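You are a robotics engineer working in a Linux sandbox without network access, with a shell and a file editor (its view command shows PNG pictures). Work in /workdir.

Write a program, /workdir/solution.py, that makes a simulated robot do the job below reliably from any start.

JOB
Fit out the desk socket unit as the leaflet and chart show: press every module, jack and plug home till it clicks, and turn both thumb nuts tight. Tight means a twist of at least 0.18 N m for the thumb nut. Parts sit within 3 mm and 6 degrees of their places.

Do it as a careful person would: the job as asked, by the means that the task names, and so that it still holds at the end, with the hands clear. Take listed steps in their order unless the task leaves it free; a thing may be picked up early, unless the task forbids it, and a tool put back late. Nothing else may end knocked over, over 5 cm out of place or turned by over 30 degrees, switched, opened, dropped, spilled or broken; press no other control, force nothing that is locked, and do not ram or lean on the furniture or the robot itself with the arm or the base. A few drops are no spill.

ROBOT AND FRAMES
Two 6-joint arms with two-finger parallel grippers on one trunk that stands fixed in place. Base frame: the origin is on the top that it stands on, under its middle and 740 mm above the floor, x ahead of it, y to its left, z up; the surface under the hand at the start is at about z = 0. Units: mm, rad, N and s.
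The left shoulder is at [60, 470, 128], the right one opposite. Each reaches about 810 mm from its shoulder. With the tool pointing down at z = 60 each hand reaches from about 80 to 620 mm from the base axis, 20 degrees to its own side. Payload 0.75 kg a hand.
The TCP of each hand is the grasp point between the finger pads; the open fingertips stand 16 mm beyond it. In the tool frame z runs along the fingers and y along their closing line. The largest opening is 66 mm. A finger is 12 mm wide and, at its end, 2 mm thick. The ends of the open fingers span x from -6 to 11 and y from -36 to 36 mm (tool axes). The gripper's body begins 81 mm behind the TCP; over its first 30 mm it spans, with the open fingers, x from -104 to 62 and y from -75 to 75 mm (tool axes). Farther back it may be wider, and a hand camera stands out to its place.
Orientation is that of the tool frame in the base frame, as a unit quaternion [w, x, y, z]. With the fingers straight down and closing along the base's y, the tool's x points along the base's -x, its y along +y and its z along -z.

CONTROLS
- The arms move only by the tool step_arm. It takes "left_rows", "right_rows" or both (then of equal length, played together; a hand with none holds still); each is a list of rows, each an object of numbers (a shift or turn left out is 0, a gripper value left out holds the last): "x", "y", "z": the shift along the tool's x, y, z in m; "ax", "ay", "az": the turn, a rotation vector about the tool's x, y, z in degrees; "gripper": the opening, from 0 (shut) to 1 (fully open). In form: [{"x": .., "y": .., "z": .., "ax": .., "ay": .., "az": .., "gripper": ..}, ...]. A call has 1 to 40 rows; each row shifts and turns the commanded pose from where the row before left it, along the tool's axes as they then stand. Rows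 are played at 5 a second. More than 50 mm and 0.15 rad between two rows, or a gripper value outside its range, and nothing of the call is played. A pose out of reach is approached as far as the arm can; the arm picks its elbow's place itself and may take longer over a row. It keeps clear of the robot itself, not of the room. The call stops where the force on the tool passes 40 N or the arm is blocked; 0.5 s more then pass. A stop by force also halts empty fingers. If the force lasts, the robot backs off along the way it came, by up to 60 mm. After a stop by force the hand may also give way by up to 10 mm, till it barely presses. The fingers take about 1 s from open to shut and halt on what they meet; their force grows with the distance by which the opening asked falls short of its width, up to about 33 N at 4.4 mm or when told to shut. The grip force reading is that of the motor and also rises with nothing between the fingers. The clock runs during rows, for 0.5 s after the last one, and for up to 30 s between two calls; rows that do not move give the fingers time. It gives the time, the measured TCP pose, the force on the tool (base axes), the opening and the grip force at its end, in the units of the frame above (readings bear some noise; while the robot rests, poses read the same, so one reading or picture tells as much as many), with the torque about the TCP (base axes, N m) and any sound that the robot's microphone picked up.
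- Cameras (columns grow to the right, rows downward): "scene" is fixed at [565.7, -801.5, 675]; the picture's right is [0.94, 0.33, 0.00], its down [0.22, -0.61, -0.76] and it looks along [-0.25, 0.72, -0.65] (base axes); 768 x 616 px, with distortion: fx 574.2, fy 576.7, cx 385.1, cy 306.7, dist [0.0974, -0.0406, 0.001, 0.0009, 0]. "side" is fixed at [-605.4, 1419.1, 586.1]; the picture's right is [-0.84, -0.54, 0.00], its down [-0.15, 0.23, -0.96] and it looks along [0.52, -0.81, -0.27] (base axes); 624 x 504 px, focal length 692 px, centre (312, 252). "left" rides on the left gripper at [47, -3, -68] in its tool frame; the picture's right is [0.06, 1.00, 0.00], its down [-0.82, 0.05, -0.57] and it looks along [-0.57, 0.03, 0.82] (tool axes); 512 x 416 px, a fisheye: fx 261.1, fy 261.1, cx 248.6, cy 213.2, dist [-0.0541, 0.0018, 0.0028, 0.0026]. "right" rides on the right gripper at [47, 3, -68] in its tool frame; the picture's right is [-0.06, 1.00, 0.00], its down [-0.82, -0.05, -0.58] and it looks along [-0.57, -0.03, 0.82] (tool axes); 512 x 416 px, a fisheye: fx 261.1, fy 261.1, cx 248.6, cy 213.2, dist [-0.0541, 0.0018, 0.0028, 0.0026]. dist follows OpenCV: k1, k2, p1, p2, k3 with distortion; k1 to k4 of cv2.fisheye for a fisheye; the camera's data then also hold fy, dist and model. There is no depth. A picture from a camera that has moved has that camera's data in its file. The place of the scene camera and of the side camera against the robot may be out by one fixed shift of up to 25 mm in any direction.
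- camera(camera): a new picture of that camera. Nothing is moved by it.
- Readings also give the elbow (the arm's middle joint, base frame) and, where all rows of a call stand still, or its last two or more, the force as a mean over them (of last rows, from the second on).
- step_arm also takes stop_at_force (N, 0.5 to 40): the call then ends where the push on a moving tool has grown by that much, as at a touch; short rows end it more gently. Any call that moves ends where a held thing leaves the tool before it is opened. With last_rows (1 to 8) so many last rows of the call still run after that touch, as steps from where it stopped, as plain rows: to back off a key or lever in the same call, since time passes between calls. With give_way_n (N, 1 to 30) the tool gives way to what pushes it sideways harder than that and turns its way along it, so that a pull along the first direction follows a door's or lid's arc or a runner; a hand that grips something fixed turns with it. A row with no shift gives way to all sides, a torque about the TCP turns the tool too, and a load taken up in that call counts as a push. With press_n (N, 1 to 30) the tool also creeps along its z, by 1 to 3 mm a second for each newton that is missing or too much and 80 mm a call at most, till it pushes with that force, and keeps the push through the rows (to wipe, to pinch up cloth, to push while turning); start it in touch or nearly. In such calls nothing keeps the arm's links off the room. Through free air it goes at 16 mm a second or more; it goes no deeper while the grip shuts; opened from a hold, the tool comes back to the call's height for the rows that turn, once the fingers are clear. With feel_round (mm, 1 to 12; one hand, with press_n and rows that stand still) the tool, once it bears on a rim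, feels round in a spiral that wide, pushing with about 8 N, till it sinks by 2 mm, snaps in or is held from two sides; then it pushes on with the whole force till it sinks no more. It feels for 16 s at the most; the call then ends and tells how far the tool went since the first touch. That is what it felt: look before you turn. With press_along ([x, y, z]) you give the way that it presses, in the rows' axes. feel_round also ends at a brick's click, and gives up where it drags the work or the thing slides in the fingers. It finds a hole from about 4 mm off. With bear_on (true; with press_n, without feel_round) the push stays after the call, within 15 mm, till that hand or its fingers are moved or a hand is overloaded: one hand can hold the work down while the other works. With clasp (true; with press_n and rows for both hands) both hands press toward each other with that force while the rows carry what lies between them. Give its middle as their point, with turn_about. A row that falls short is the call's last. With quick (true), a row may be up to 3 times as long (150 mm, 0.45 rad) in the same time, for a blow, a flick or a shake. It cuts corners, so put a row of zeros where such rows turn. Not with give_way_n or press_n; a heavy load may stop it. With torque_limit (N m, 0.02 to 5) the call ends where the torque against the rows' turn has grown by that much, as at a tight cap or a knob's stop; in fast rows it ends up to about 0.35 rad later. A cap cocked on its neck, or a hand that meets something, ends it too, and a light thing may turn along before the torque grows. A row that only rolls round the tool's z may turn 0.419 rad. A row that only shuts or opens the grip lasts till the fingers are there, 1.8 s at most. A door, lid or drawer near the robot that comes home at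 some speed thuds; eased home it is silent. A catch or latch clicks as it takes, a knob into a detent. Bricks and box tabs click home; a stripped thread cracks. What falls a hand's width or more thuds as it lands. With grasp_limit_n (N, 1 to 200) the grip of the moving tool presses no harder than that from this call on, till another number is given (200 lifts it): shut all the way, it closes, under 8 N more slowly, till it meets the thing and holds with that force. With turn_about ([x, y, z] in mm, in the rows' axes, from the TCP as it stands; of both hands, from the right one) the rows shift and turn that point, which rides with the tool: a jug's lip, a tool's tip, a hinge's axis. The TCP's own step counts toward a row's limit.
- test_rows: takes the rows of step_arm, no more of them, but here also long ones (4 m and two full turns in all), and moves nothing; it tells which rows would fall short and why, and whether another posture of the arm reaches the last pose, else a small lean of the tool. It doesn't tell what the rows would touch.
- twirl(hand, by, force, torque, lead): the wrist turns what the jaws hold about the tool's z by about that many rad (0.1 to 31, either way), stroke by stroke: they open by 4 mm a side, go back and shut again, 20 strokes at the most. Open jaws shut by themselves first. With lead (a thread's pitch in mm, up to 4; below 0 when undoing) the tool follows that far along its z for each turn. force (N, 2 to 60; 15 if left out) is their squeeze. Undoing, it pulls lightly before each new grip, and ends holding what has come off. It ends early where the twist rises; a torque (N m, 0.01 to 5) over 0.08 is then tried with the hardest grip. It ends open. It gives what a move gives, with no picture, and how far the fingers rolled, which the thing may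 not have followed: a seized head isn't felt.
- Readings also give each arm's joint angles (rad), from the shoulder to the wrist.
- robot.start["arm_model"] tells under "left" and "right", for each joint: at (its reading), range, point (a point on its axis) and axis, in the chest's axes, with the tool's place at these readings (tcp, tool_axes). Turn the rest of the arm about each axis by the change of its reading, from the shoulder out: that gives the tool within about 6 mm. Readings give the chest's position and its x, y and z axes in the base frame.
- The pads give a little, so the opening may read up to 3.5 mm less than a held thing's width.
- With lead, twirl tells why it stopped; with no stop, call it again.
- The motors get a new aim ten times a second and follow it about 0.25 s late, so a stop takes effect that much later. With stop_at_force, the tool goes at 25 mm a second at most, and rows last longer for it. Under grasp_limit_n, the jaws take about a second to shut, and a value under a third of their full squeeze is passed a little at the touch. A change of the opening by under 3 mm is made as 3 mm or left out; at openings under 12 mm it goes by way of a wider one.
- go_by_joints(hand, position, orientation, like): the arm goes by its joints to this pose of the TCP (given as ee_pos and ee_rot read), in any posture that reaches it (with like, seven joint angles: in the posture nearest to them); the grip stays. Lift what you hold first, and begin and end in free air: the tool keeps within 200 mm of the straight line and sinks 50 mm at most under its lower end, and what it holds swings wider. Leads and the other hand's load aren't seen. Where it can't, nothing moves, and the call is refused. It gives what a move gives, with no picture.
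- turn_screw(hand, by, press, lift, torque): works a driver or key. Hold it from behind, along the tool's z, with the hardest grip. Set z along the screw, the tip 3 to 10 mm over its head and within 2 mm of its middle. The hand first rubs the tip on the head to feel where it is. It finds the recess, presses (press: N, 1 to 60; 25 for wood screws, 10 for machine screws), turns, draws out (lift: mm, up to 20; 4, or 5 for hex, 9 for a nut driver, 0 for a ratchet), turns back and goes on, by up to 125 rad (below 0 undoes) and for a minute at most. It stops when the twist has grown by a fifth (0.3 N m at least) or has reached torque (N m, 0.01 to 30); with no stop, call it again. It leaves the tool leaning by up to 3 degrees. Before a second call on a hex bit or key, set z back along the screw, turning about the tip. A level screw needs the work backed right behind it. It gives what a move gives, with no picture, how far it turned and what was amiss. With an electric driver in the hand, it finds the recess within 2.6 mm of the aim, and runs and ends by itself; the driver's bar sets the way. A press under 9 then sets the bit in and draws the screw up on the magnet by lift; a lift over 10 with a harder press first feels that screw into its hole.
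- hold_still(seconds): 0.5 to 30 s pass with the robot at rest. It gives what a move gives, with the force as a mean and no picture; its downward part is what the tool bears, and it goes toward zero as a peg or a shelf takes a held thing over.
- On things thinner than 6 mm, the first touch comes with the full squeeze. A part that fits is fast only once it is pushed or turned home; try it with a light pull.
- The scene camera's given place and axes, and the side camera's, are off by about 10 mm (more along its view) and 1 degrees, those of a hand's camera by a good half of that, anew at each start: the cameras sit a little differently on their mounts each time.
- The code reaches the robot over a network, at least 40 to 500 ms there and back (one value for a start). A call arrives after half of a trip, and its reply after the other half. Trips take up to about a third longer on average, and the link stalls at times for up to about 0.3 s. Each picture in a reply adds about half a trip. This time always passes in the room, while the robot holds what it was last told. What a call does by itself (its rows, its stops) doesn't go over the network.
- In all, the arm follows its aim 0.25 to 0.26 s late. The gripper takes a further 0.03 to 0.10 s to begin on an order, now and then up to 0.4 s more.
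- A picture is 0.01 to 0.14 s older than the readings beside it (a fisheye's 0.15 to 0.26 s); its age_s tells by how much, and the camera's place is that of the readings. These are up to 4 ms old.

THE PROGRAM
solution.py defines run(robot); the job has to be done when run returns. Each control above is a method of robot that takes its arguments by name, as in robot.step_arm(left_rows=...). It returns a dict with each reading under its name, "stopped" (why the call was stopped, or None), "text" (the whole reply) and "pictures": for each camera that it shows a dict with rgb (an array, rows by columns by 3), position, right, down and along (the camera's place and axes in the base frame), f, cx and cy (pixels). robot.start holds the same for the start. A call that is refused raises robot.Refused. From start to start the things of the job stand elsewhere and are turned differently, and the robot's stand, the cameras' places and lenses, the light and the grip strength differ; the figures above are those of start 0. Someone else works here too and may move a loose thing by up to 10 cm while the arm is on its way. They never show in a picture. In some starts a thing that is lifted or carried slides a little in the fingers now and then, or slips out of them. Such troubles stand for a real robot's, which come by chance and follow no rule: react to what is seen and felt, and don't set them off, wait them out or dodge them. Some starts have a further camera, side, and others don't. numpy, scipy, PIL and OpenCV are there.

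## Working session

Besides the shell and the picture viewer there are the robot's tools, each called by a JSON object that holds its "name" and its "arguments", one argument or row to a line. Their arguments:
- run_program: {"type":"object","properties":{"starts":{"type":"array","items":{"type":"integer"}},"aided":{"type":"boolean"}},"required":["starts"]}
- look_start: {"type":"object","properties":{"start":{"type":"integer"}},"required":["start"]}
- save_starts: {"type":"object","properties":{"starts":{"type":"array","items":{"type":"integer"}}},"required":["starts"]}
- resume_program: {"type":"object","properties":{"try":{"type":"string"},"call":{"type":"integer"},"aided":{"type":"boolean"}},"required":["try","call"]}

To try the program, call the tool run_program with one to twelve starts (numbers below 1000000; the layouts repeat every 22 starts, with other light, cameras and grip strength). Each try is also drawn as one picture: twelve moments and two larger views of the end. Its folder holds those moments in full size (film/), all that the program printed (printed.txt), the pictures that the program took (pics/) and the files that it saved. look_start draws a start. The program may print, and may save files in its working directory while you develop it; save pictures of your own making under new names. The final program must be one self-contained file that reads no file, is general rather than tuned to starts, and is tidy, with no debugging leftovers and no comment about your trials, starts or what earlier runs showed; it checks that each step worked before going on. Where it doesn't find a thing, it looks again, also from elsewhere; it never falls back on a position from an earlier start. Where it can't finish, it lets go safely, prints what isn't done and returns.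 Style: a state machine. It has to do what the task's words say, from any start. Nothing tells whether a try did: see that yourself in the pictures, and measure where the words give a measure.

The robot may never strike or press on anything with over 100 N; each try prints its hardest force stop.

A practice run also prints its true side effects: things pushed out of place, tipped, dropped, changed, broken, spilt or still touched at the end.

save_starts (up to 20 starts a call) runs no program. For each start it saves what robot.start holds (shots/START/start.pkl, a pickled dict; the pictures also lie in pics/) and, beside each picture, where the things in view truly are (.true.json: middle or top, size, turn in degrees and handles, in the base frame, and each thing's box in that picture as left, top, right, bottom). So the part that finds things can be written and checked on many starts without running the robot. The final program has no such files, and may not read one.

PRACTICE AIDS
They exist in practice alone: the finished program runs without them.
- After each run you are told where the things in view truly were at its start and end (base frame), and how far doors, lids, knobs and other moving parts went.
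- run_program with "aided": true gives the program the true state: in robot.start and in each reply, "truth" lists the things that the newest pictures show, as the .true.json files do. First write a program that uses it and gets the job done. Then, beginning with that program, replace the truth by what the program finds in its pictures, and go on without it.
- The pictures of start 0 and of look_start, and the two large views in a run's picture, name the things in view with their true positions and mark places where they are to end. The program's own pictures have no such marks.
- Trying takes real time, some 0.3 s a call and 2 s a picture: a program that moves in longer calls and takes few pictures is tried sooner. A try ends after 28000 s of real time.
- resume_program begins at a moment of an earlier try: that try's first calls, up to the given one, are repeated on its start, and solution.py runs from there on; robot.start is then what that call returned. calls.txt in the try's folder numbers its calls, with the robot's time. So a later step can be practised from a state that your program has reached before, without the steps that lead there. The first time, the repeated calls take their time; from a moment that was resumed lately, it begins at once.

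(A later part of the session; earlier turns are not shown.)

```bash
cd /workdir; cat src/d_things.py src/e_parts.py src/f_room.py src/g_move.py
```

```text
# ---------------------------------------------------------------- the gripper

OPENING = 66.0
TIP = np.array([2.5, 0, 14.5])


def finger_section(z, width):
    """The x and y that a finger spans at a given z of the tool."""
    back = TIP[2] - z
    inner = width / 2 + 0.1 * back
    return (-2.7 - 0.366 * min(back, 66), 7.7 + 0.19 * back if back < 54 else 26.0,
            inner, inner + min(2.0 + 0.32 * max(back, 0), 16.5))


def finger_shape(width):
    """The edges of both fingers that the hand's own camera sees."""
    shape = Shape(1.5)
    for side in (-1, 1):
        def at(x, z, out=0.0):
            return x, side * (width / 2 + 1.51 - 0.1 * z + out), z

        for a, b in (((7.6, 14.5), (-2.6, 14.5)), ((-2.6, 14.5), (-25.3, -47.6)), ((1.2, -3.9), (9.2, -44.7)),
                     ((9.2, -44.7), (18.1, -54.1)), ((15.8, -57.2), (-0.9, -57.1)), ((7.6, 14.5, 1.9), (13.2, -14.8, 9.8))):
            shape.edge(at(*a), at(*b), -side * EY)
        for x in (10.8, -1.3, -13.4):
            shape.outline([at(x + math.cos(a), -63.4 + math.sin(a)) for a in np.arange(8) * math.pi / 4], -side * EY)
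    shape.solid((0, 0, -201), (1, 1, -200))
    return shape.done()


BODY_BOXES = np.array([[(-26, -76, -112), (26, 76, -77)], [(-106, -24, -138), (-56, 24, -81)], [(-60, -26, -132), (-20, 26, -97)],
                       [(24, -10, -92), (62, 10, -64)], [(-40, -36, -170), (28, 36, -105)], [(-36, -36, -232), (36, 36, -165)]], float)


def surface(box, pitch):
    """Points on the faces of a box."""
    axes = [np.linspace(lo, hi, int((hi - lo) / pitch) + 2) for lo, hi in box.T]
    grid = np.stack(np.meshgrid(*axes), -1).reshape(-1, 3)
    return grid[((grid == box[0]) | (grid == box[1])).any(1)]


def finger_corners(widths, levels):
    """The eight corners of each piece of what the two fingers sweep between some openings, cut at the levels."""
    pieces = []
    for side, pair in itertools.product((-1, 1), zip(levels, levels[1:])):
        sections = [finger_section(z, min(widths))[:3] + finger_section(z, max(widths))[3:] for z in pair]
        pieces.append([(sections[k][i], side * sections[k][2 + j], pair[k]) for i, j, k in np.ndindex(2, 2, 2)])
    return np.array(pieces)


def mask_own_fingers(view, mount, width):
    """Strike out the pixels that the hand's own fingers fill."""
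    levels = (14.5, 4, -8, -20, -30, -39, -40, -56, -75)
    for side in (-1, 1):
        for pair in zip(levels, levels[1:]):
            rings = []
            for z in pair:
                x0, x1, y0, y1 = finger_section(z, width)
                rings.append(surface(np.array([(x0, y0, z), (x1, y1 + 1, z)]), 8) * (1, side, 1))
            hull = cv2.convexHull(np.round(view.pixels(apply(inv(mount), np.concatenate(rings)))).astype(np.int32))
            cv2.fillConvexPoly(view.free, hull, 0)
            cv2.polylines(view.free, [hull], True, 0, 4)


# ---------------------------------------------------------------- the unit and its parts, in the unit's axes

HOUSING_TOP, BAY, PITCH = 38.0, 44.3, 48.0
RACK_X, RACK_TOP = -110.0, 23.8
STUD_Y, STUD_TOP = 186.2, 62.1
FRAME_X = 100.0
NUT_TRAVEL = 7.6


def bay_y(number):
    return PITCH * (4 - number)


def unit_shape():
    """The housing, the rack and the frame's stand, which are screwed to the table."""
    shape = Shape(3)
    shape.block(60, 405.2, 0, HOUSING_TOP, skip=("-z",), solid=False)
    shape.solid((-30, -202.6, 0), (30, 202.6, 4))
    for number in range(1, 8):
        shape.rectangle(0, bay_y(number), HOUSING_TOP, BAY, BAY)
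        if number < 7:
            shape.solid((-30, bay_y(number + 1) + BAY / 2, 0), (30, bay_y(number) - BAY / 2, HOUSING_TOP))
    for side in (-1, 1):
        for lo, hi in (((BAY / 2, -202.6, 0), (30, 202.6, HOUSING_TOP)), ((-30, bay_y(1) + BAY / 2, 0), (30, 202.6, HOUSING_TOP)),
                       ((-12, 202, 0), (12, 226, 5))):
            shape.solid(*np.sort(np.array([lo, hi]) * (side, side, 1), axis=0))
        shape.solid(*np.sort(np.array([(RACK_X - 12, 245 * side, 0), (RACK_X + 12, 269 * side, 5)]), axis=0))
        shape.cylinder(0, side * STUD_Y, HOUSING_TOP, STUD_TOP, 4.8, rims=(1,))
    shape.solid((FRAME_X - 26, -172, 0), (FRAME_X + 26, 172, 5))
    for side in (-1, 1):
        shape.solid((FRAME_X - 26, side * 135 - 7, 0), (FRAME_X + 26, side * 135 + 7, 12))
        shape.solid((FRAME_X - 12, side * 184 - 12, 0), (FRAME_X + 12, side * 184 + 12, 5))
    shape.box((RACK_X - 16, -245, 0), (RACK_X + 16, 245, RACK_TOP), skip=("-z",))
    for k in range(4):
        shape.rectangle(RACK_X, 75 + 50 * k, RACK_TOP, 15.6, 16.9)
    shape.rectangle(RACK_X, -30, RACK_TOP, 5.6, 14.5)
    for y in (-132.8, -151.8, -207.8, -226.8):
        shape.circle(RACK_X, y, RACK_TOP, 5.5)
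    return shape.done()


def solid_shape(boxes):
    """A shape that only stands in the way."""
    shape = Shape(1000)
    for lo, hi in boxes:
        shape.box(lo, hi)
    return shape.done()


def board_shape(width, length):
    """A leaning board: x runs up its face and z stands out of it."""
    shape = Shape(4)
    shape.edge((0, -width / 2, 0), (0, width / 2, 0), EZ)
    for side in (-1, 1):
        shape.edge((0, side * width / 2, 0), (length * 0.6, side * width / 2, 0), EZ)
    shape.solid((-2, -width / 2 - 3, -120), (length, width / 2 + 3, 3), inset=4)
    return shape.done()


def frame_shape():
    shape = Shape(3)
    shape.block(58.2, 406, 0, 10, skip=("-z",), solid=False)
    shape.rectangle(0, 0, 10, 47.9, 336)
    for side in (-1, 1):
        shape.circle(0, side * STUD_Y, 10, 6, weight=2)
        for lo, hi in (((24, -203, 0), (29.1, 203, 10)), ((-29.1, 168, 0), (29.1, 203, 10))):
            shape.solid(*np.sort(np.array([lo, hi]) * (side, side, 1), axis=0))
    return shape.done()


def module_shape(face):
    shape = Shape(2.5)
    shape.block(42.7, 42.7, 2, 30, skip=("+z",), solid=False)
    shape.solid((-21.4, -21.4, 0), (21.4, 21.4, 30))
    shape.block(46.8, 46.8, 30, 42)
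    x, y, sx, sy = {"socket": (0, 9.5, 4.6, 4.6), "usb": (11.5, 0, 5.1, 12.5), "carrier": (11.5, 0, 15.3, 16.8),
                    "rocker": (0, 0, 23.4, 16.6), "blank": (0, 0, 0, 0)}[face]
    grid = level_shifts(15, 1.2) + (0, 0, 42)
    beyond = (np.abs(np.abs(grid[:, :2]) - (x, y)) - (sx / 2, sy / 2)).max(1)
    shape.face, shape.marked = grid[np.abs(beyond - 0.3) > 1.5], beyond[np.abs(beyond - 0.3) > 1.5] < 0
    for side in (-1, 1):
        if face == "socket":
            shape.circle(0, y * side, 42, sx)
        elif face in ("usb", "carrier"):
            shape.rectangle(x * side, 0, 42, sx, sy)
    if face == "socket":
        shape.circle(0, 0, 42, 38.2, weight=0.6)
    if face == "rocker":
        shape.rectangle(0, 0, 45.5, sx, sy, 0.4)
        shape.solid((-sx / 2, -sy / 2, 42), (sx / 2, sy / 2, 48), inset=2.9)
        shape.face[shape.marked, 2], shape.rocker = 45.5, True
    return shape.done()


def jack_shape(port):
    shape = Shape(1.5)
    shape.block(13.9, 15.6, 1, 18, skip=("+z", "-z"), solid=False)
    shape.block(13.9, 15.6, 0, 3, skip=("+z",), radius=1, solid=False)
    shape.solid((-7, -7.8, 0), (7, 7.8, 18), inset=0.5)
    shape.block(17.8, 20.7, 18, 28.8)
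    if len(port) == 2:
        shape.rectangle(0, 0, 28.8, *port)
    else:
        shape.circle(0, 0, 28.8, *port)
    return shape.done()


def dongle_shape(tongue, body, radius):
    """tongue and body are each (thickness, width, height of the upper end)."""
    shape = Shape(1.5)
    shape.block(*tongue[:2], 0, tongue[2], skip=("+z",))
    shape.block(*body[:2], tongue[2], body[2], radius=radius)
    return shape.done()


def with_pins(shape, length):
    for y in (-9.5, 9.5):
        shape.cylinder(0, y, 1.5, length, 3.7, rims=())
        shape.edge((0, y - 1, 0), (0, y + 1, 0), EX, -EX)
        shape.solid((-1, y - 1, 0), (1, y + 1, 2))
    return shape.done()


def charger_shape():
    shape = Shape(2)
    shape.block(22.6, 35.8, 19.5, 62.8, radius=3)
    return with_pins(shape, 19.5)


def plug_shape():
    shape = Shape(2)
    shape.cylinder(0, 0, 17.9, 20.5, 35.7)
    shape.block(5.8, 23.6, 19, 35, skip=("-z",), radius=1.5)
    return with_pins(shape, 17.9)


def nut_shape():
    shape = Shape(1.5)
    shape.cylinder(0, 0, 1.5, 13.8, 24.7)
    shape.circle(0, 0, 13.8, 6.1, weight=2)
    shape.solid((-8, -8, 0), (8, 8, 2))
    return shape.done()


UNIT = unit_shape()
BOARDS = ((board_shape(420, 310), 215), (board_shape(340, 220), -210))
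BOARD_LEAN = rad(59)


# ---------------------------------------------------------------- the job's things

def tipped(axis, degrees):
    return rot(axis, rad(degrees))


UPRIGHT, OVERTURNED = np.eye(3), tipped(0, 180)
FLAT = (tipped(1, 90), tipped(0, 90), OVERTURNED)


class Kind:
    """What things of one sort share.

    rests are the ways that they can lie, the usual one first, and relays what it costs to set them down so, by the rest's number.
    sites are where the fingers take them: (height, closing axis, width, how far the tips pass the axis, cost).
    depth is how far they go in, and straddle the opening with which the fingertips press on them."""

    def __init__(self, rests, relays, sites, depth, straddle=0.0):
        self.rests, self.relays, self.sites, self.depth, self.straddle = rests, relays, sites, depth, straddle
        self.grasps = None


def both_ways(height, widths, beyond, costs=(0, 0)):
    return [(height, axis, width, beyond, cost) for axis, width, cost in zip((EX, EY), widths, costs)]


MODULE = Kind((UPRIGHT, tipped(0, 86), tipped(1, 86), OVERTURNED), {0: 0, 1: 2, 2: 2},
              both_ways(38.5, (46.8, 46.8), 4) + both_ways(12, (42.7, 42.7), 4, (1, 1)), 30, 34)
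JACK = Kind((tipped(1, 84), tipped(0, 82), UPRIGHT, OVERTURNED), {0: 0, 1: 0.5, 2: 2},
            both_ways(24.3, (17.8, 20.7), 3.8, (0.3, 0)) + both_ways(6.5, (13.9, 15.6), 3.5), 18, 14)
FRAME = Kind((UPRIGHT,), {}, [], 24)
NUT = Kind((UPRIGHT, tipped(0, 90)), {0: 0}, [(8.5, EY, 24.7, 4, 0)], 6.5)
PLUG = Kind((UPRIGHT, tipped(1, 48), tipped(1, 135), tipped(0, 70), OVERTURNED), {0: 4},
            both_ways(28.5, (5.8, 23.6), 4, (0, 0.7)) + both_ways(19.2, (35.7, 35.7), 2, (3, 3)), 18)
CHARGER = Kind(FLAT, {0: 0, 1: 0.5}, both_ways(51, (22.6, 35.8), 5) + both_ways(29, (22.6, 35.8), 4.5), 19.5)
STICK = Kind(FLAT, {0: 0}, both_ways(36, (9, 18), 2) + both_ways(17, (9, 18), 2, (0.2, 0.2)), 9)
RECEIVER = Kind(FLAT, {0: 0}, both_ways(26, (8, 15.8), 1.8) + both_ways(14, (8, 15.8), 1.8, (0.2, 0.2)), 10)
DONGLE = Kind(FLAT, {0: 0}, both_ways(52, (12, 28), 3, (0.3, 0.3)) + both_ways(27, (12, 28), 3), 9)


class Thing:
    """One loose part, with its step of the leaflet, its seat in the unit's axes and the part that takes it.

    turns is how often it looks alike in a full turn about its z, and slot its pose when it stands in the rack."""

    def __init__(self, name, step, kind, shape, colour, seat, host=None, turns=2, slot=None):
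        self.name, self.step, self.kind, self.shape, self.colour = name, step, kind, shape, colour
        self.seat, self.host, self.turns, self.slot = np.array(seat, float), host, turns, slot
        self.mishaps, self.efforts, self.presses, self.searches = [], 0, 0, 0
        self.lose(None)

    def resting(self, R):
        """Its pose when it lies in the way R with its middle over the origin."""
        return pose(np.r_[-(R @ self.shape.middle)[:2], -(self.shape.corners @ R[2]).min()], R)

    @property
    def middle(self):
        return apply(self.pose, self.shape.middle)

    def lose(self, where):
        self.pose, self.merit, self.last_seen, self.examined = None, 0.0, where, set()
        self.entered, self.clicked, self.home = False, False, False


def make_things():
    """The parts in the places that the chart gives them; the front is towards the robot."""
    modules = (("switch", "rocker", "black"), ("white socket", "socket", "white"), ("red socket", "socket", "red"),
               ("charging module", "usb", "grey"), ("black carrier", "carrier", "black"), ("white carrier", "carrier", "white"),
               ("blank module", "blank", "grey"))
    bays = {number: Thing(name, 1, MODULE, module_shape(face), colour, (0, bay_y(number), HOUSING_TOP - 30), turns=4 if face == "blank" else 2)
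            for number, (name, face, colour) in enumerate(modules, 1)}
    front, back = -11.5, 11.5

    def plugged(name, step, kind, shape, colour, host, x=0.0, **options):
        top = host.seat[2] + host.shape.hi[2]
        return Thing(name, step, kind, shape, colour, (x, host.seat[1], top - kind.depth), host, **options)

    jacks = [plugged(colour + " jack", 2, JACK, jack_shape(port), colour, bays[number], x) for colour, port, number, x in
             (("purple", (4.8, 14.5), 5, back), ("green", (6.0,), 5, front), ("yellow", (11, 12), 6, back), ("orange", (11, 12), 6, front))]
    frame = Thing("top frame", 3, FRAME, frame_shape(), None, (0, 0, HOUSING_TOP))
    nuts = [Thing(hand + " thumb nut", 4, NUT, nut_shape(), "yellow", (0, STUD_Y * SIDE[hand], STUD_TOP - NUT.depth), turns=12) for hand in HANDS]
    return list(bays.values()) + jacks + [frame] + nuts + [
        plugged("safety plug", 5, PLUG, plug_shape(), "yellow", bays[3]),
        plugged("charger", 5, CHARGER, charger_shape(), "black", bays[2]),
        plugged("receiver", 6, RECEIVER, dongle_shape((4.3, 11.5, 10), (8, 15.8, 31), 2), "white", bays[4], front),
        plugged("memory stick", 6, STICK, dongle_shape((4.3, 11.5, 9), (9, 18, 49), 2), "red", bays[4], back, slot=pose((RACK_X, 20, 15))),
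        plugged("video dongle", 6, DONGLE, dongle_shape((4.2, 14, 9), (12, 28, 69), 2), "black", jacks[0], back, slot=pose((RACK_X, -80, 15)))]


# ---------------------------------------------------------------- clearance between solids

class Hulls:
    """Convex pieces that move together, each given by eight corners, with a margin to keep round each."""

    def __init__(self, corners, margins):
        self.corners, self.margins = corners, np.broadcast_to(margins, len(corners))
        cube = corners.reshape(-1, 2, 2, 2, 3)
        faces = [np.take(cube, side, axis) for axis in (1, 2, 3) for side in (0, 1)]
        self.normals = unit(np.stack([np.cross(f[:, 1, 1] - f[:, 0, 0], f[:, 1, 0] - f[:, 0, 1]) for f in faces], 1))
        self.edges = unit(np.stack([(faces[k + 1] - faces[k]).sum((1, 2)) for k in (0, 2, 4)], 1))
        self.centres = corners.mean(1)
        self.radii = norm(corners - self.centres[:, None], axis=2).max(1) + self.margins

    def __add__(self, other):
        return Hulls(np.concatenate([self.corners, other.corners]), np.r_[self.margins, other.margins])


class Blocks:
    """Boxes that stand in the way, from a list of (boxes, pose, margin)."""

    def __init__(self, groups):
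        self.back = np.concatenate([inv(T @ pose(boxes.mean(1))) for boxes, T, _ in groups])
        self.half = np.concatenate([(boxes[:, 1] - boxes[:, 0]) / 2 for boxes, _, _ in groups])
        self.margins = np.concatenate([np.broadcast_to(margin, len(boxes)) for boxes, _, margin in groups])


def box_distance(local, half):
    return norm(np.maximum(np.abs(local) - half, 0), axis=-1)


def clearance(hulls, poses, blocks, enough):
    """For each pose of the hulls, the least gap to the blocks (negative when they overlap), up to enough."""
    out = np.full(len(poses), float(enough))
    for first in range(0, len(poses), 40):
        T = poses[first:first + 40]
        centres = hulls.centres @ T[:, :3, :3].transpose(0, 2, 1) + T[:, None, :3, 3]
        middle = centres.mean((0, 1))
        span = (norm(centres - middle, axis=2) + hulls.radii).max()
        near = np.flatnonzero(box_distance(apply(blocks.back, middle), blocks.half) - blocks.margins < span + enough)
        local = (centres @ blocks.back[near, :3, :3].reshape(-1, 3).T).reshape(centres.shape[:2] + (-1, 3)) + blocks.back[near, :3, 3]
        n, p, b = np.nonzero(box_distance(local, blocks.half[near]) - blocks.margins[near] - hulls.radii[:, None] < enough)
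        b = near[b]
        M = blocks.back[b] @ T[n]
        R = M[:, :3, :3].transpose(0, 2, 1)
        across = np.cross((hulls.edges[p] @ R)[:, :, None], np.eye(3)).reshape(-1, 9, 3)
        axes = np.concatenate([np.broadcast_to(np.eye(3), R.shape), hulls.normals[p] @ R, unit(across + 1e-6)], 1)
        along = (hulls.corners[p] @ R + M[:, None, :3, 3]) @ axes.transpose(0, 2, 1)
        gaps = (np.maximum(along.min(1), -along.max(1)) - (np.abs(axes) @ blocks.half[b][:, :, None])[..., 0]).max(1)
        np.minimum.at(out, first + n, gaps - hulls.margins[p] - blocks.margins[b])
    return out


def gripper_hulls(*widths, body_margin=5):
    fingers = finger_corners(widths, (TIP[2], 2, -15, -31, -55, -81))
    return Hulls(np.concatenate([fingers, box_corners(BODY_BOXES)]), np.r_[(0, 0, 0.3, 1, 2) * 2, np.full(len(BODY_BOXES), body_margin)])


def gripper_boxes(*widths):
    fingers = finger_corners(widths, (TIP[2], 11, 7, 2, -7, -18, -31, -45, -62, -81))
    return np.concatenate([np.stack([fingers.min(1), fingers.max(1)], 1), BODY_BOXES])


def shape_hulls(shape, T, margin=0.0):
    return Hulls(apply(T, box_corners(shape.boxes)), margin)


UPPER_BOXES = np.array([[(-22, -32, -25), (22, 32, 322)], [(-22, -32, 278), (80, 32, 322)]], float)
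FOREARM_BOXES = np.array([[(-28, -34, -20), (28, 34, 200)], [(-38, -38, 200), (38, 38, 325)]], float)
FOREARM_HULLS = Hulls(box_corners(FOREARM_BOXES), 8)
UPPER_BLOCKS = Blocks([(UPPER_BOXES, pose(), 12)])


def round_boxes(radius, z0, z1):
    """Boxes that together cover an upright cylinder."""
    return np.array([[(-radius * u, -radius * v, z0), (radius * u, radius * v, z1)] for u, v in ((1, 0.45), (0.8, 0.8), (0.45, 1))])


def slab(top):
    return np.array([[(-2000, -2000, -500), (2000, 2000, top)]], float), pose(), 0


TRUNK = [(solid_shape(np.concatenate([round_boxes(53, 0, 48), round_boxes(35, 48, 108)])), pose()),
         (solid_shape(round_boxes(30, 0, 600)), pose((0, 0, 90), rot_y(rad(-18))))]
TRUNK += [(solid_shape(np.concatenate([round_boxes(107, 0, 10), round_boxes(73, 10, 85), round_boxes(58, 85, 160),
                                       [[(-200, -55, 0), (-70, 55, 75)]]])), pose(shoulder(hand) * (1, 1, 0))) for hand in HANDS]


class Room:
    """What is known of the table: the unit, the furniture round it and the things of the job."""

    def __init__(self, things):
        self.unit, self.things = pose((320, 0, 0)), things
        self.furniture, self.table_tints = [], {}
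        self.unexplored = [(np.array([[(-50, -620, 0), (700, 620, 88)], [(480, -450, 0), (700, 480, 130)],
                                      [(530, -450, 0), (700, 480, 210)]], float), pose(), 0)]

    def placed(self, without=()):
        """The things whose place is known and that no hand holds."""
        return [t for t in self.things if t.pose is not None and t not in without]

    def shapes(self, without=()):
        return [(UNIT, self.unit)] + TRUNK + self.furniture + [(t.shape, t.pose) for t in self.placed(without)]

    def blocks(self, without=(), more=()):
        return Blocks(self.unexplored + [(shape.boxes, T, 0) for shape, T in self.shapes(without)] + list(more))

    def seats(self, thing):
        """The poses in which a thing is in its place."""
        return self.unit @ pose(thing.seat, rot_z(circle_steps(360 / thing.turns)))


# ---------------------------------------------------------------- getting about

ROOMY = 24


def park_pose(hand):
    return pose((270, 420 * SIDE[hand], 220), DOWN)


def arm_gaps(arm, q, hulls, blocks, enough=ROOMY):
    """The clearance of the hand and the forearm at each of many joint angles."""
    upper, forearm, tool = arm.geometry.rough_links(q)
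    return np.minimum.reduce([clearance(hulls, tool, blocks, enough), clearance(FOREARM_HULLS, forearm, blocks, enough),
                              clearance(hulls, inv(upper) @ tool, UPPER_BLOCKS, enough)])


class Mover(Body):
    """Moves the arms round what is known of the room."""

    def __init__(self, robot, room):
        super().__init__(robot)
        self.room = room

    def other(self, arm):
        return next(a for a in self.arms.values() if a is not arm)

    def hulls(self, arm, width=None):
        hulls = gripper_hulls(arm.width, arm.width if width is None else width)
        return hulls + shape_hulls(arm.load.shape, arm.grasp, 1.0) if arm.load else hulls

    def blocks(self, arm):
        """All that is in an arm's way: the other arm too, and the height of a thing that was moved unseen."""
        other = self.other(arm)
        upper, forearm, _ = other.geometry.rough_links(other.q)
        more = [(UPPER_BOXES, upper, 10), (FOREARM_BOXES, forearm, 10), (gripper_boxes(other.width), other.tool, 3), slab(42)]
        if other.load:
            more.append((other.load.shape.boxes, other.tool @ other.grasp, 0))
        return self.room.blocks(more=more)

    def routes(self, arm, goal):
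        """Ways to the goal, from the direct one to those that go high and round."""
        def rise(T, height):
            lift = height - T[2, 3]
            stops = arm.geometry.rough_joints(shifted(T, np.outer(np.arange(1, 5) / 4, EZ * max(lift, 0))))
            return list(stops[np.isfinite(strain(stops))]) if lift > 0 else []

        def withdrawal(T):
            stop = arm.geometry.rough_joints(T @ pose((0, 0, -45)))
            return ([stop], T @ pose((0, 0, -45))) if np.isfinite(strain(stop)) else ([], T)

        here, there, end = arm.tool, goal, arm.joints(goal)
        yield [end]
        for height in (90, 125, 170, 230):
            yield rise(here, height) + rise(there, height)[::-1] + [end]
        (out, here), (into, there) = withdrawal(here), withdrawal(there)
        middles = [[]] + [[arm.joints(pose((x, y * SIDE[arm.hand], 260), DOWN))] for x, y in ((300, 200), (300, 420), (230, 100))]
        for middle, height in itertools.product(middles, (150, 240)):
            yield out + rise(here, height) + middle + rise(there, height)[::-1] + into + [end]

    def route(self, arm, goal, width=None):
        """The rows' joint angles for the first way that is clear, or else for the clearest."""
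        hulls, blocks, best = self.hulls(arm, width), self.blocks(arm), (-np.inf, None, None)
        for stops in self.routes(arm, goal):
            way = arm.through(stops)
            gaps = arm_gaps(arm, way, hulls, blocks)
            along = np.r_[0, np.cumsum(norm(np.diff(forward(arm.hand, way)[:, :3, 3], axis=0), axis=1))]
            wanted = np.minimum(15, np.minimum(gaps[0] + 0.12 * along, gaps[-1] + 0.12 * (along[-1] - along)) - 1)
            merit = (gaps - wanted).min()
            if merit > best[0]:
                best = merit, way, gaps
            if merit >= 0:
                break
        _, way, gaps = best
        if gaps.min() < min(gaps[0] - 2, gaps[-1] - 2, 3):
            raise Trouble("no clear way")
        return arm.paced(way, gaps)

    def travel(self, arm, goal, width=None):
        self.follow({arm: self.route(arm, goal, width)}, None if width is None else {arm: width})

    def slide(self, arm, goal, step=7.0):
        self.follow({arm: arm.line(arm.tool, goal, step)})

    def withdraw(self, arm, distance, way=None):
        """Go straight back, or along a given way, gently at first and as far as the arm reaches."""
        marks = np.r_[np.arange(3, min(distance, 10), 3), np.linspace(min(distance, 14), distance, 1 + int(distance // 14))]
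        poses = shifted(arm.tool, np.outer(marks, -arm.tool[:3, 2] if way is None else way))
        count = np.isfinite(strain(arm.geometry.rough_joints(poses))).cumprod().sum()
        if count:
            self.follow({arm: [arm.joints(T) for T in poses[:count]]})

    def park(self, arm):
        if norm(arm.tool[:3, 3] - park_pose(arm.hand)[:3, 3]) > 40:
            self.travel(arm, park_pose(arm.hand))

    def grip(self, widths):
        if not self.play({arm: [arm.command] * 4 for arm in widths}, widths):
            raise Trouble(f"the fingers were stopped: {self.stopped}")

    def vantage(self, arm, target, distance, taken=(), slant_cost=1.0):
        """A tool pose from which the hand's camera sees a point well, unlike the views already taken, and its cost."""
        slants = [(0, 0)] + [(rad(slant), azimuth) for slant in (15, 30, 45) for azimuth in circle_steps(30)]
        R = np.concatenate([rot_z(azimuth) @ rot_y(slant) @ DOWN @ rot_z(circle_steps(30)) for slant, azimuth in slants])
        places = target - R[:, :, 2] * distance
        tools = pose(places, R @ rot_x(rad(-10))) @ inv(arm.geometry.eye)
        q = arm.geometry.rough_joints(tools)
        cost = strain(q) + slant_cost * (angle_to(R[:, :, 2], -EZ) / 25) ** 2 + 0.1 * np.nan_to_num(np.abs(q - arm.q)).sum(1)
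        for view in taken:
            cost += 3 * np.exp(-(angle_to(-R[:, :, 2], unit(view.T[:3, 3] - target)) / 25) ** 2)
            cost += 2 * np.exp(-(np.nan_to_num((q - view.q) * (1, 1, 1, 1.5, 1.5, 0.8)) ** 2).sum(1)) * (view.hand == arm.hand)
        best = np.argsort(cost)[:80]
        best = best[np.isfinite(cost[best])]
        best = best[arm_gaps(arm, q[best], self.hulls(arm, OPENING), self.room.blocks(more=[slab(45)])) > 12]
        return (tools[best[0]], cost[best[0]]) if len(best) else (None, np.inf)
```

```bash
cd /workdir; cat src/h_find.py src/h_survey.py
```

```text
# ---------------------------------------------------------------- finding things in pictures

GRID = 4.0
GROUND = np.stack(np.meshgrid(np.arange(-70, 640, GRID), np.arange(-660, 661, GRID), [0.0], indexing="ij"), -1)[:, :, 0]


def terrain(points, shapes):
    """The height of what is known under points of the table."""
    height = np.zeros(points.shape[:-1])
    for shape, T in shapes:
        if T[2, 2] > 0.99:
            local = apply(inv(T), points)[..., :2]
            for lo, hi in shape.boxes:
                inside = ((local > lo[:2]) & (local < hi[:2])).all(-1)
                height[inside] = np.maximum(height[inside], T[2, 3] + hi[2])
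    return height


def shown(view, points, others):
    """Which points the view shows."""
    out = view.is_free(view.project(points))
    out[out] = ~hidden(view, points[out], others)
    return out


def read_table(view, room):
    """Note the table's tint in a view: all colours are told against it."""
    points = level_shifts(220, 12, 480) + (230, 0, 1)
    points = points[norm(points - view.T[:3, 3], axis=1) < 380]
    points = points[shown(view, points, room.shapes())]
    if len(points) > 40:
        room.table_tints[view.hand] = np.median(tints(view, view.project(points)), 0)
    view.table = room.table_tints[view.hand]


def good_views(views, point, others, count):
    """The nearest views that show a point, from unlike sides."""
    around = point + np.array([(0, 0, 0), (9, 0, 3), (-9, 0, 3), (0, 9, 3), (0, -9, 3)])
    costs = {}
    for view in views:
        if norm(view.T[:3, 3] - point) < 420:
            share = shown(view, around, others).mean()
            if share > 0.3:
                costs[view] = norm(view.T[:3, 3] - point) / share ** 0.7 * (1 + (norm(view.project(point) - view.centre) / 330) ** 4)
    chosen = []
    while costs and len(chosen) < count:
        chosen.append(min(costs, key=costs.get))
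        side = unit(chosen[-1].T[:3, 3] - point)
        costs = {v: c * (1 + 0.3 * math.exp(-(angle_to(unit(v.T[:3, 3] - point), side) / 25) ** 2))
                 for v, c in costs.items() if v is not chosen[-1]}
    return chosen


class Votes:
    """Over the table: how much the views agree that there is something of each colour at a height above what is known."""

    def __init__(self, views, others, height):
        self.ground = terrain(GROUND, others)
        points = GROUND + EZ * (self.ground[..., None] + height)
        self.maps = {name: np.zeros(self.ground.shape) for name in COLOURS}
        total = np.full(self.ground.shape, 0.05)
        for view in views:
            distance = norm(points - view.T[:3, 3], axis=2)
            seen = distance < 420
            seen[seen] = shown(view, points[seen], others)
            weight = (250 / np.maximum(distance[seen], 150)) ** 3
            total[seen] += weight
            for name, share in colour_shares(view, view.project(points[seen])).items():
                self.maps[name][seen] += share * weight
        for name in self.maps:
            self.maps[name] /= total

    def spots(self, colours, size, count, taken):
        """The likeliest places, apart from those taken, for a thing of some colours and about a size: points on what it would lie on."""
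        votes = sum(self.maps[colour] * np.where(self.ground > 0, 0.5 if colour in NEUTRAL else 1, 1) for colour in colours)
        for shape, T in taken:
            hull = cv2.convexHull(np.round((apply(T, shape.corners)[:, 1::-1] - GROUND[0, 0, 1::-1]) / GRID).astype(np.int32))
            cv2.fillConvexPoly(votes, hull, 0)
            cv2.polylines(votes, [hull], True, 0, 3)
        inner = cv2.GaussianBlur(votes, (0, 0), size / 4 / GRID)
        rating = inner - 0.9 * cv2.GaussianBlur(votes, (0, 0), size / 1.3 / GRID)
        peaks = np.argwhere((rating == cv2.dilate(rating, np.ones((7, 7)))) & (rating > 0.07))
        peaks = peaks[np.argsort(-rating[tuple(peaks.T)])][:count]
        return [GROUND[i, j] + EZ * np.median(self.ground[max(i - 1, 0):i + 2, max(j - 1, 0):j + 2]) for i, j in peaks]


def face_error(view, shape, T, others):
    """How far the holes and marks of a module's face are from what the view shows, and how much the view counts."""
    squareness = T[:3, 2] @ unit(view.T[:3, 3] - apply(T, shape.face[0]))
    if squareness < 0.5:
        return 0.0, 0.0
    seen = shown(view, apply(T, shape.face), others)
    if seen.mean() < 0.7:
        return 0.0, 0.0
    tint = tints(view, view.project(apply(T, shape.face[seen])))
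    off = tint - np.median(tint[~shape.marked[seen]], 0)
    red = np.clip((off[:, 0] - 0.25) / 0.15, 0, 1)
    dark = np.clip((-off[:, 2] - 0.25) / 0.15, 0, 1) * (1 - red)
    wrong = np.abs(red - shape.marked[seen]) if shape.rocker else np.abs(dark - shape.marked[seen]) + red
    return wrong.mean(), squareness ** 8


def merit_of(views, thing, T, others):
    """How well a thing at T explains the views (0 to 1): by its edges, its colour inside and not outside, and its face."""
    shape, merits, weights, faces = thing.shape, [0.0], [3.0], [(0.0, 0.01)]
    for view in views:
        own = fit_shape([view], shape, T, firm(0.7, 0.2), others, reaches=(3,), most=200)
        inner = apply(own.T, shape.inner)
        inner = view.project(inner[shown(view, inner, others)])
        if own.seen < 8 or len(inner) < 10:
            continue
        outline = view.project(apply(own.T, shape.corners))
        ways = rot_z(circle_steps(10))[:, :2, 0]
        ring = outline[(outline @ ways.T).argmax(0)] + 3.5 * ways
        ring = np.concatenate([ring * k + np.roll(ring, 1, 0) * (1 - k) for k in (0.2, 0.5, 0.8)])
        shares, outside = colour_shares(view, inner), colour_shares(view, ring)[thing.colour]
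        inside = shares[thing.colour] + shape.rocker * shares["red"]
        merits.append(0.5 * own.score + 0.5 * min(inside.mean() / 0.6, 1) - 0.25 * (outside * view.is_free(ring)).mean())
        weights.append(own.seen)
        if shape.face is not None:
            faces.append(face_error(view, shape, own.T, others))
    errors, counts = np.transpose(faces)
    return np.average(merits, weights=weights) - 1.5 * np.average(errors, weights=counts)


def settle(views, thing, starts, others, reaches=(6, 4, 2.5)):
    """Fit a thing from several starts, as lying flat or, where that is clearly better, as leaning. Sets the fit's merit."""
    fits = []
    for start in starts:
        lever = start[:3, :3] @ thing.shape.middle
        flat = fit_shape(views, thing.shape, start, firm((5, 5, 0.4), (0.7, 0.7, 10), lever=lever), others, reaches, most=200)
        leaning = fit_shape(views, thing.shape, flat.T, firm(4, 9, lever=lever), others, reaches, start, most=200)
        fit = leaning if leaning.score > flat.score + 0.04 else flat
        fit.merit = merit_of(views, thing, fit.T, others) - 0.02 * (fit is leaning)
        fits.append(fit)
    return max(fits, key=lambda fit: fit.merit)


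SURE, CREDIBLE, LIKELY = 0.7, 0.62, 0.5
LEANS = [np.eye(3)] + [tipped(axis, degrees) for axis in (0, 1) for degrees in (-12, 12)]


def examine(views, thing, spot, others, usual):
    """The best fit of a thing that lies about a spot, in its usual way or else in any other."""
    views, best, shape = good_views(views, spot + EZ * 12, others, 4), Fit(None), thing.shape
    others = [(s, T) for s, T in others if norm(apply(T, s.middle) - spot) < s.radius + 130]
    key = (usual, *np.round(spot / 10), *(view.number for view in views[:2]))
    if key in thing.examined:
        return best
    thing.examined.add(key)
    for R in (thing.kind.rests[:1] if usual else thing.kind.rests) if views else ():
        span = 360 / thing.turns if abs(R[2, 2]) > 0.99 else 360
        yaws = pose(spot, rot_z(rad(np.arange(0, span, 12.0 if span > 20 else span))))
        poses = [T @ thing.resting(lean @ R) for T in yaws for lean in (LEANS[:1] if usual or shape.face is not None else LEANS)]
        fit = settle(views, thing, best_starts(views[:3], shape, poses, level_shifts(8 + shape.radius / 6, 2.5), 3 if usual else 5, others, 100), others)
        if shape.face is not None and fit.merit > 0:
            fit = max(fit, settle(views, thing, [fit.T @ pose(R=tipped(2, 90))], others), key=lambda f: f.merit)
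        fit.merit -= 0.02 * (R is not thing.kind.rests[0])
        best = max(best, fit, key=lambda f: f.merit)
    return best


def find_things(views, things, room, usual, hints=()):
    """Give a pose to those of the things that the views show, where that is better than the one they have."""
    fixed, votes = room.shapes([t for t in room.things if not (t.home or t.kind is FRAME)]), {}
    for thing in things:
        if thing.slot is not None:
            T, others = room.unit @ thing.slot, room.shapes([thing])
            fit = settle(good_views(views, apply(T, thing.shape.middle), others, 4), thing, [T], others)
            if fit.merit > SURE - 0.1:
                thing.pose, thing.merit = fit.T, max(fit.merit, SURE)
    for large, colour in itertools.product((True, False), COLOURS):
        group = [t for t in things if t.merit < SURE and t.colour == colour and (t.shape.face is not None) == large]
        if not group:
            continue
        if large not in votes:
            votes[large] = Votes(views, fixed, 36 if large else 6)
        taken = [(t.shape, t.pose) for t in room.placed(group) if not (t.home or t.kind is FRAME)]
        colours = [colour] + ["red"] * any(t.shape.rocker for t in group)
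        spots = votes[large].spots(colours, 45 if large else min(t.shape.radius for t in group) * 1.2, len(group) + 3, taken)
        others = room.shapes(group)
        fits = [(settle(good_views(views, t.middle, others, 4), t, [t.pose], others), t) for t in group if t.pose is not None]
        rated = [(fit.merit, fit.T, t) for fit, t in fits if fit.merit > LIKELY]
        for spot, as_usual in [(spot, True) for spot in hints if not large] + [(spot, usual) for spot in spots]:
            if sum(merit > SURE for merit, _, _ in share_out(rated)) == len(group):
                break
            fits = [(examine(views, t, spot, others, as_usual), t) for t in group]
            rated += [(fit.merit, fit.T, t) for fit, t in fits if fit.merit > LIKELY]
        for thing in group:
            thing.pose, thing.merit = None, 0.0
        for merit, T, thing in share_out(rated):
            thing.pose, thing.merit = T, merit


def share_out(rated):
    """Of (merit, pose, thing), the best, with no thing twice and no two in one place."""
    kept = []
    for merit, T, thing in sorted(rated, key=lambda r: -r[0] - r[2].shape.radius / 300):
        middle = apply(T, thing.shape.middle)
        if all(thing is not t and norm(middle - apply(S, t.shape.middle)) > 0.5 * (t.shape.radius + thing.shape.radius) for _, S, t in kept):
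            kept.append((merit, T, thing))
    return kept


def find_boards(views, room):
    """The two boards that lean behind the frame."""
    room.furniture = []
    for shape, y in BOARDS:
        T = room.unit @ pose((190, y, 1), rot_y(-BOARD_LEAN))
        near = [v for v in views if shown(v, apply(T, shape.points), room.shapes()).mean() > 0.35]
        near = sorted(near, key=lambda v: norm(v.T[:3, 3] - T[:3, 3]))[:5]
        starts = best_starts(near, shape, turned(T, T[:3, 3], np.arange(-14, 15, 2)), level_shifts(60, 4), 8, room.shapes(), 60, 12)
        fit = best_fit(near, shape, starts, firm((10, 10, 1), (0.5, 2, 4)), room.shapes(), reaches=(8, 5, 3), most=150)
        room.furniture.append((shape, fit.T if fit.score > 0.4 else shifted(T, -40 * EX)))
        log("board %.2f" % fit.score)


def find_frame(views, frame, room, around, reach, turn):
    frame.pose, others = None, room.shapes([frame])
    near = [v for y in (-140, 140) for v in good_views(views, apply(around, (0, y, 14)), others, 2)]
    starts = best_starts(near, frame.shape, turned(around, around[:3, 3], np.arange(-turn, turn + 1, 2)), level_shifts(reach, 3), 4, others, 90)
    fit = best_fit(near, frame.shape, starts, firm((8, 8, 4), (3, 3, 3)), others, reaches=(8, 5, 3, 2), most=300)
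    frame.merit = fit.score
    if fit.score > LIKELY:
        frame.pose = fit.T


# ---------------------------------------------------------------- getting to know the arms and the table

CALIBRATION_SIGHTS = ((-30, 150, 200), (-40, 60, 190), (-20, 170, 190), (-50, 0, 200), (-10, -40, 190), (-70, 120, 190))
SURVEY_POINTS = ((250, 40), (430, 40), (440, 250), (440, 470), (260, 470), (250, 260), (90, 290), (100, 100))
PAD = TIP - 4 * EZ


def search_unit(view, T, reach):
    """Find the unit when it is up to reach (mm) from T. Its bays look alike, so a far search also tries one bay further."""
    def best(starts):
        return best_fit([view], UNIT, starts, firm(30, 6), reaches=(10, 7, 5, 3, 2), most=400)

    poses = turned(T, view.on_plane(view.centre, 30)[0], np.arange(-6, 7, 2))
    poses = [shifted(S, d + EZ * z) for d in level_shifts(reach + 15, 45) for z in ((-11, 0, 11) if reach > 20 else (0,)) for S in poses]
    fit = best(best_starts([view], UNIT, poses, level_shifts(min(reach, 24), 3), 5 + reach // 6, most=160, apart=8))
    return best([fit.T @ pose(EY * PITCH * k) for k in range(-2, 3)]) if reach > 30 else fit


def see_fingers(views, geometry):
    """The camera's pose against the fingers, from views with the same opening."""
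    fingers, kept = finger_shape(views[0].opening), [(v.T, v.free) for v in views]
    for view in views:
        view.T, view.free = geometry.mount, view.unmasked
    fit = max((fit_shape(views, fingers, pose(shift), firm(4, 0.6), reaches=(9, 5, 3, 2), anchor=pose())
               for shift in ((0, 0, 0), (0, 0, 3), (0, 0, -3), (2, 0, 0), (-2, 0, 0), (0, 2, 0), (0, -2, 0))), key=lambda f: f.score)
    for view, (T, free) in zip(views, kept):
        view.T, view.free = T, free
    return inv(fit.T) @ geometry.mount, fit.score


class Scout(Mover):
    """Learns the arms' errors from pictures of the unit, and finds out where things are."""

    def look(self, arm):
        view = super().look(arm)
        view.table = self.room.table_tints.get(arm.hand)
        return view

    def calibrate(self, arm, calibration, reach):
        """Look at the unit in several postures, and at the hand's own fingers."""
        room, side, views, good = self.room, SIDE[arm.hand], [], 0
        for x, y, distance in ((None, None, None),) + CALIBRATION_SIGHTS:
            goal = self.vantage(arm, apply(room.unit, (x, y * side, 30)), distance, views, 0.3)[0] if views else pose((270, 70 * side, 200), DOWN)
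            if goal is None:
                continue
            self.travel(arm, goal, OPENING)
            views.append(self.look(arm))
            fit = search_unit(views[-1], room.unit, (reach, 24, 24, 12)[min(good, 3)])
            log("cal", arm.hand, "%.2f" % fit.score, difference(fit.T, room.unit)[:3])
            if fit.score > 0.5:
                calibration.add(views[-1], fit)
                calibration.solve(3)
                room.unit, good = calibration.unit, good + 1
        if good < 4:
            raise Trouble("the unit is not to be seen")
        arm.geometry.eye, score = see_fingers(views[:3], arm.geometry)
        log("fingers %.2f" % score)
        calibration.solve()
        return views

    def survey(self):
        """Calibrate both arms and take pictures of the whole table."""
        room, views = self.room, []
        calibration = Calibration({hand: arm.geometry for hand, arm in self.arms.items()}, room.unit)
        for arm, reach in zip(self.arms.values(), (105, 45)):
            self.park(self.other(arm))
            views += self.calibrate(arm, calibration, reach)
            for x, y in SURVEY_POINTS:
                goal, _ = self.vantage(arm, np.array([x, y * SIDE[arm.hand], 0.0]), 235)
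                if goal is not None:
                    self.travel(arm, goal, OPENING)
                    views.append(self.look(arm))
                    fit = fit_shape(views[-1:], UNIT, room.unit, firm(3, 0.7))
                    if fit.score > 0.5 and fit.seen > 60:
                        calibration.add(views[-1], fit)
                        calibration.solve()
                        room.unit = calibration.unit
        return [self.registered(view) for view in views]

    def registered(self, view):
        """A wide view, set right by the calibration and by the unit in it."""
        geometry = self.arms[view.hand].geometry
        view.T, view.free = geometry.tool(view.q) @ geometry.eye, view.unmasked.copy()
        mask_own_fingers(view, geometry.eye, view.opening)
        fit = fit_shape([view], UNIT, self.room.unit, firm(1.5, 0.3), self.room.shapes()[1:])
        if fit.score > 0.5 and fit.seen > 60:
            view.T = self.room.unit @ inv(fit.T) @ view.T
        read_table(view, self.room)
        return view

    def glance(self, point, distance, taken, slant_cost=1.0):
        """A list with a picture of a point, unlike those taken, or an empty one if no hand gets there."""
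        options = [(self.vantage(arm, point, distance, taken, slant_cost), arm) for arm in self.arms.values()]
        (goal, _), arm = min(options, key=lambda o: o[0][1] + norm(o[1].tool[:3, 3] - point) / 300)
        if goal is None:
            return []
        self.park(self.other(arm))
        self.travel(arm, goal, OPENING)
        return [self.registered(self.look(arm))]

    def seek(self, things, around, views=()):
        """Look for things until they are sure: round a point, in the bays, then all over the table; closely where one may be."""
        room, views, neared = self.room, list(views), []
        bays = [apply(room.unit, (0, bay_y(k), 4)) for k in range(1, 8) if not any(t.home and t.seat[1] == bay_y(k) for t in room.things)]
        sights = [(bay, 175, 4.0) for bay in bays[::2]] + [(np.array([x, y * side, 0.0]), 200, 1.0) for x, y in SURVEY_POINTS for side in (1, -1)]
        if around is not None:
            around = around * (1, 1, 0)
            sights = [(around, 200, 1.0)] * 2 + sorted(sights, key=lambda sight: norm(sight[0] - around))
        while True:
            if len(views) > 1:
                find_things(views, things, room, False, bays)
            log("seek", len(views), [(t.name, round(t.merit, 2), None if t.pose is None else t.middle.round()) for t in things])
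            things = [t for t in things if t.merit < SURE]
            fresh = [t for t in things if t.pose is not None and all(norm(t.middle - point) > 15 for point in neared)]
            things = [t for t in things if t in fresh or t.merit < CREDIBLE]
            if fresh:
                neared.append(fresh[0].middle)
                for _ in range(2):
                    views += self.glance(neared[-1], 135, views[-1:], 0.7)
            elif things and sights:
                point, distance, slant_cost = sights.pop(0)
                views += self.glance(point, distance, views[-30:], slant_cost)
            else:
                return

    def seek_frame(self, frame):
        around = self.room.unit @ pose((FRAME_X, 0, 12))
        views = []
        for y in (200, 60, -60, -200):
            views += self.glance(apply(around, (-20, y, 0)), 230, views)
        for height in (0, -12):
            if frame.pose is None:
                find_frame(views, frame, self.room, shifted(around, EZ * height), 110, 24)

    def sight_lying(self, view, thing, reach):
        """Set a thing's pose right by a close view. Returns whether it is there, as far as the view can tell."""
        others = self.room.shapes([thing])
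        starts = best_starts([view], thing.shape, turned(thing.pose, thing.middle, np.arange(-2, 3) * reach / 1.5), level_shifts(reach, 1.5), 2, others, 100, 2)
        known, fit = settle([view], thing, [thing.pose], others), settle([view], thing, starts or [thing.pose], others)
        fit = fit if fit.merit > known.merit + 0.02 else known
        log("  lying %.2f %.2f" % (fit.merit, fit.score), difference(fit.T, thing.pose) * (1, 1, 1, 57, 57, 57))
        show(view, "lying", thing, fit.T)
        if fit.merit > LIKELY:
            thing.pose = fit.T
            return True
        return shown(view, apply(thing.pose, thing.shape.inner), others).mean() < 0.4

    def sight_load(self, arm, view):
        """Set right how a held thing sits in the fingers."""
        shape, R, pad = arm.load.shape, view.tool[:3, :3], apply(view.tool, PAD)
        others, T = self.room.shapes(), view.tool @ arm.grasp

        def fitted(start):
            return fit_shape([view], shape, start, firm((1.3, 0.35, 1.0), (0.7, 3, 0.7), R, pad - start[:3, 3]), others, (4, 3, 2), most=300)

        best = fitted(T)
        for reach, turns in ((6, range(-18, 19, 6)), (15, range(-90, 91, 9))):
            poses = [pose(pad, exp_rot(R[:, 1] * rad(turn))) @ pose(-pad) @ T for turn in turns]
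            for fit in map(fitted, best_starts([view], shape, poses, level_shifts(reach, 1.5)[:, (0, 2, 1)] @ R.T, 3, others, 100, 2)):
                best = fit if fit.score > max(best.score + 0.05, 0.4) else best
            if best.score > 0.45:
                break
        log("  load %.2f" % best.score, (inv(view.tool) @ best.T - arm.grasp)[:3, 3], np.degrees(R.T @ difference(best.T, T)[3:]), arm.width)
        show(view, "load", arm.load, best.T)
        if best.score > 0.3:
            arm.grasp = inv(view.tool) @ best.T

    def sight_place(self, view, point, others, host=None):
        """Set a close view right by what is fitted round a point of the unit. Returns how the arm misplaces that point's surroundings."""
        room = self.room
        origin = room.unit @ pose(point)
        fitted = [t for t in room.placed() if t.home]
        loose = [(t.shape, t.pose) for t in room.placed(fitted)] + others
        near = joined([(UNIT, inv(origin) @ room.unit)] + [(t.shape, inv(origin) @ t.pose) for t in fitted], 85)
        starts = [origin] + best_starts([view], near, [origin], level_shifts(4, 1), 1, loose, 200)
        fit = best_fit([view], near, starts, firm((1.5, 1.5, 0.7), 0.25), loose, reaches=(5, 3, 2), anchor=origin)
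        error = fit.T @ inv(origin) if fit.score > 0.3 else pose()
        log("  place %.2f %d" % (fit.score, fit.seen), (fit.T - origin)[:3, 3])
        if host:
            around = [(t.shape, error @ t.pose) for t in fitted if t is not host] + loose
            fit = fit_shape([view], host.shape, error @ host.pose, firm((0.5, 0.5, 0.3), (0.2, 0.2, 0.7)), around, (3, 2))
            error = fit.T @ inv(host.pose) if fit.score > 0.4 else error
            log("  host %.2f %d" % (fit.score, fit.seen), apply(error, origin[:3, 3]) - origin[:3, 3])
        view.T = inv(error) @ view.T
        return error

    def sight_seated(self, view, thing):
        """Set right the pose of a thing that is in its seat or over it. Returns the fit's merit and the arm's error there."""
        error = self.sight_place(view, thing.seat + EZ * thing.kind.depth, [], thing.host)
        seat, others = min(self.room.seats(thing), key=lambda S: norm(S - thing.pose)), self.room.shapes([thing])
        poses = shifted(seat, np.outer(np.arange(-NUT_TRAVEL if thing.kind is NUT else 0, thing.kind.depth + 2, 1.3), EZ))
        starts = [shifted(seat, EZ * (thing.pose - seat)[2, 3])] + best_starts([view], thing.shape, poses, level_shifts(0.5, 0.5), 3, others, 150, 2)
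        fit = best_fit([view], thing.shape, starts, firm((0.4, 0.4, 2), 1.2), others, reaches=(4, 3, 2), most=300)
        thing.pose, merit = fit.T, merit_of([view], thing, fit.T, others)
        log("  seated %.2f %.2f" % (merit, fit.score), difference(fit.T, seat) * (1, 1, 1, 57, 57, 57))
        show(view, "seated", thing, fit.T)
        return merit, error
```

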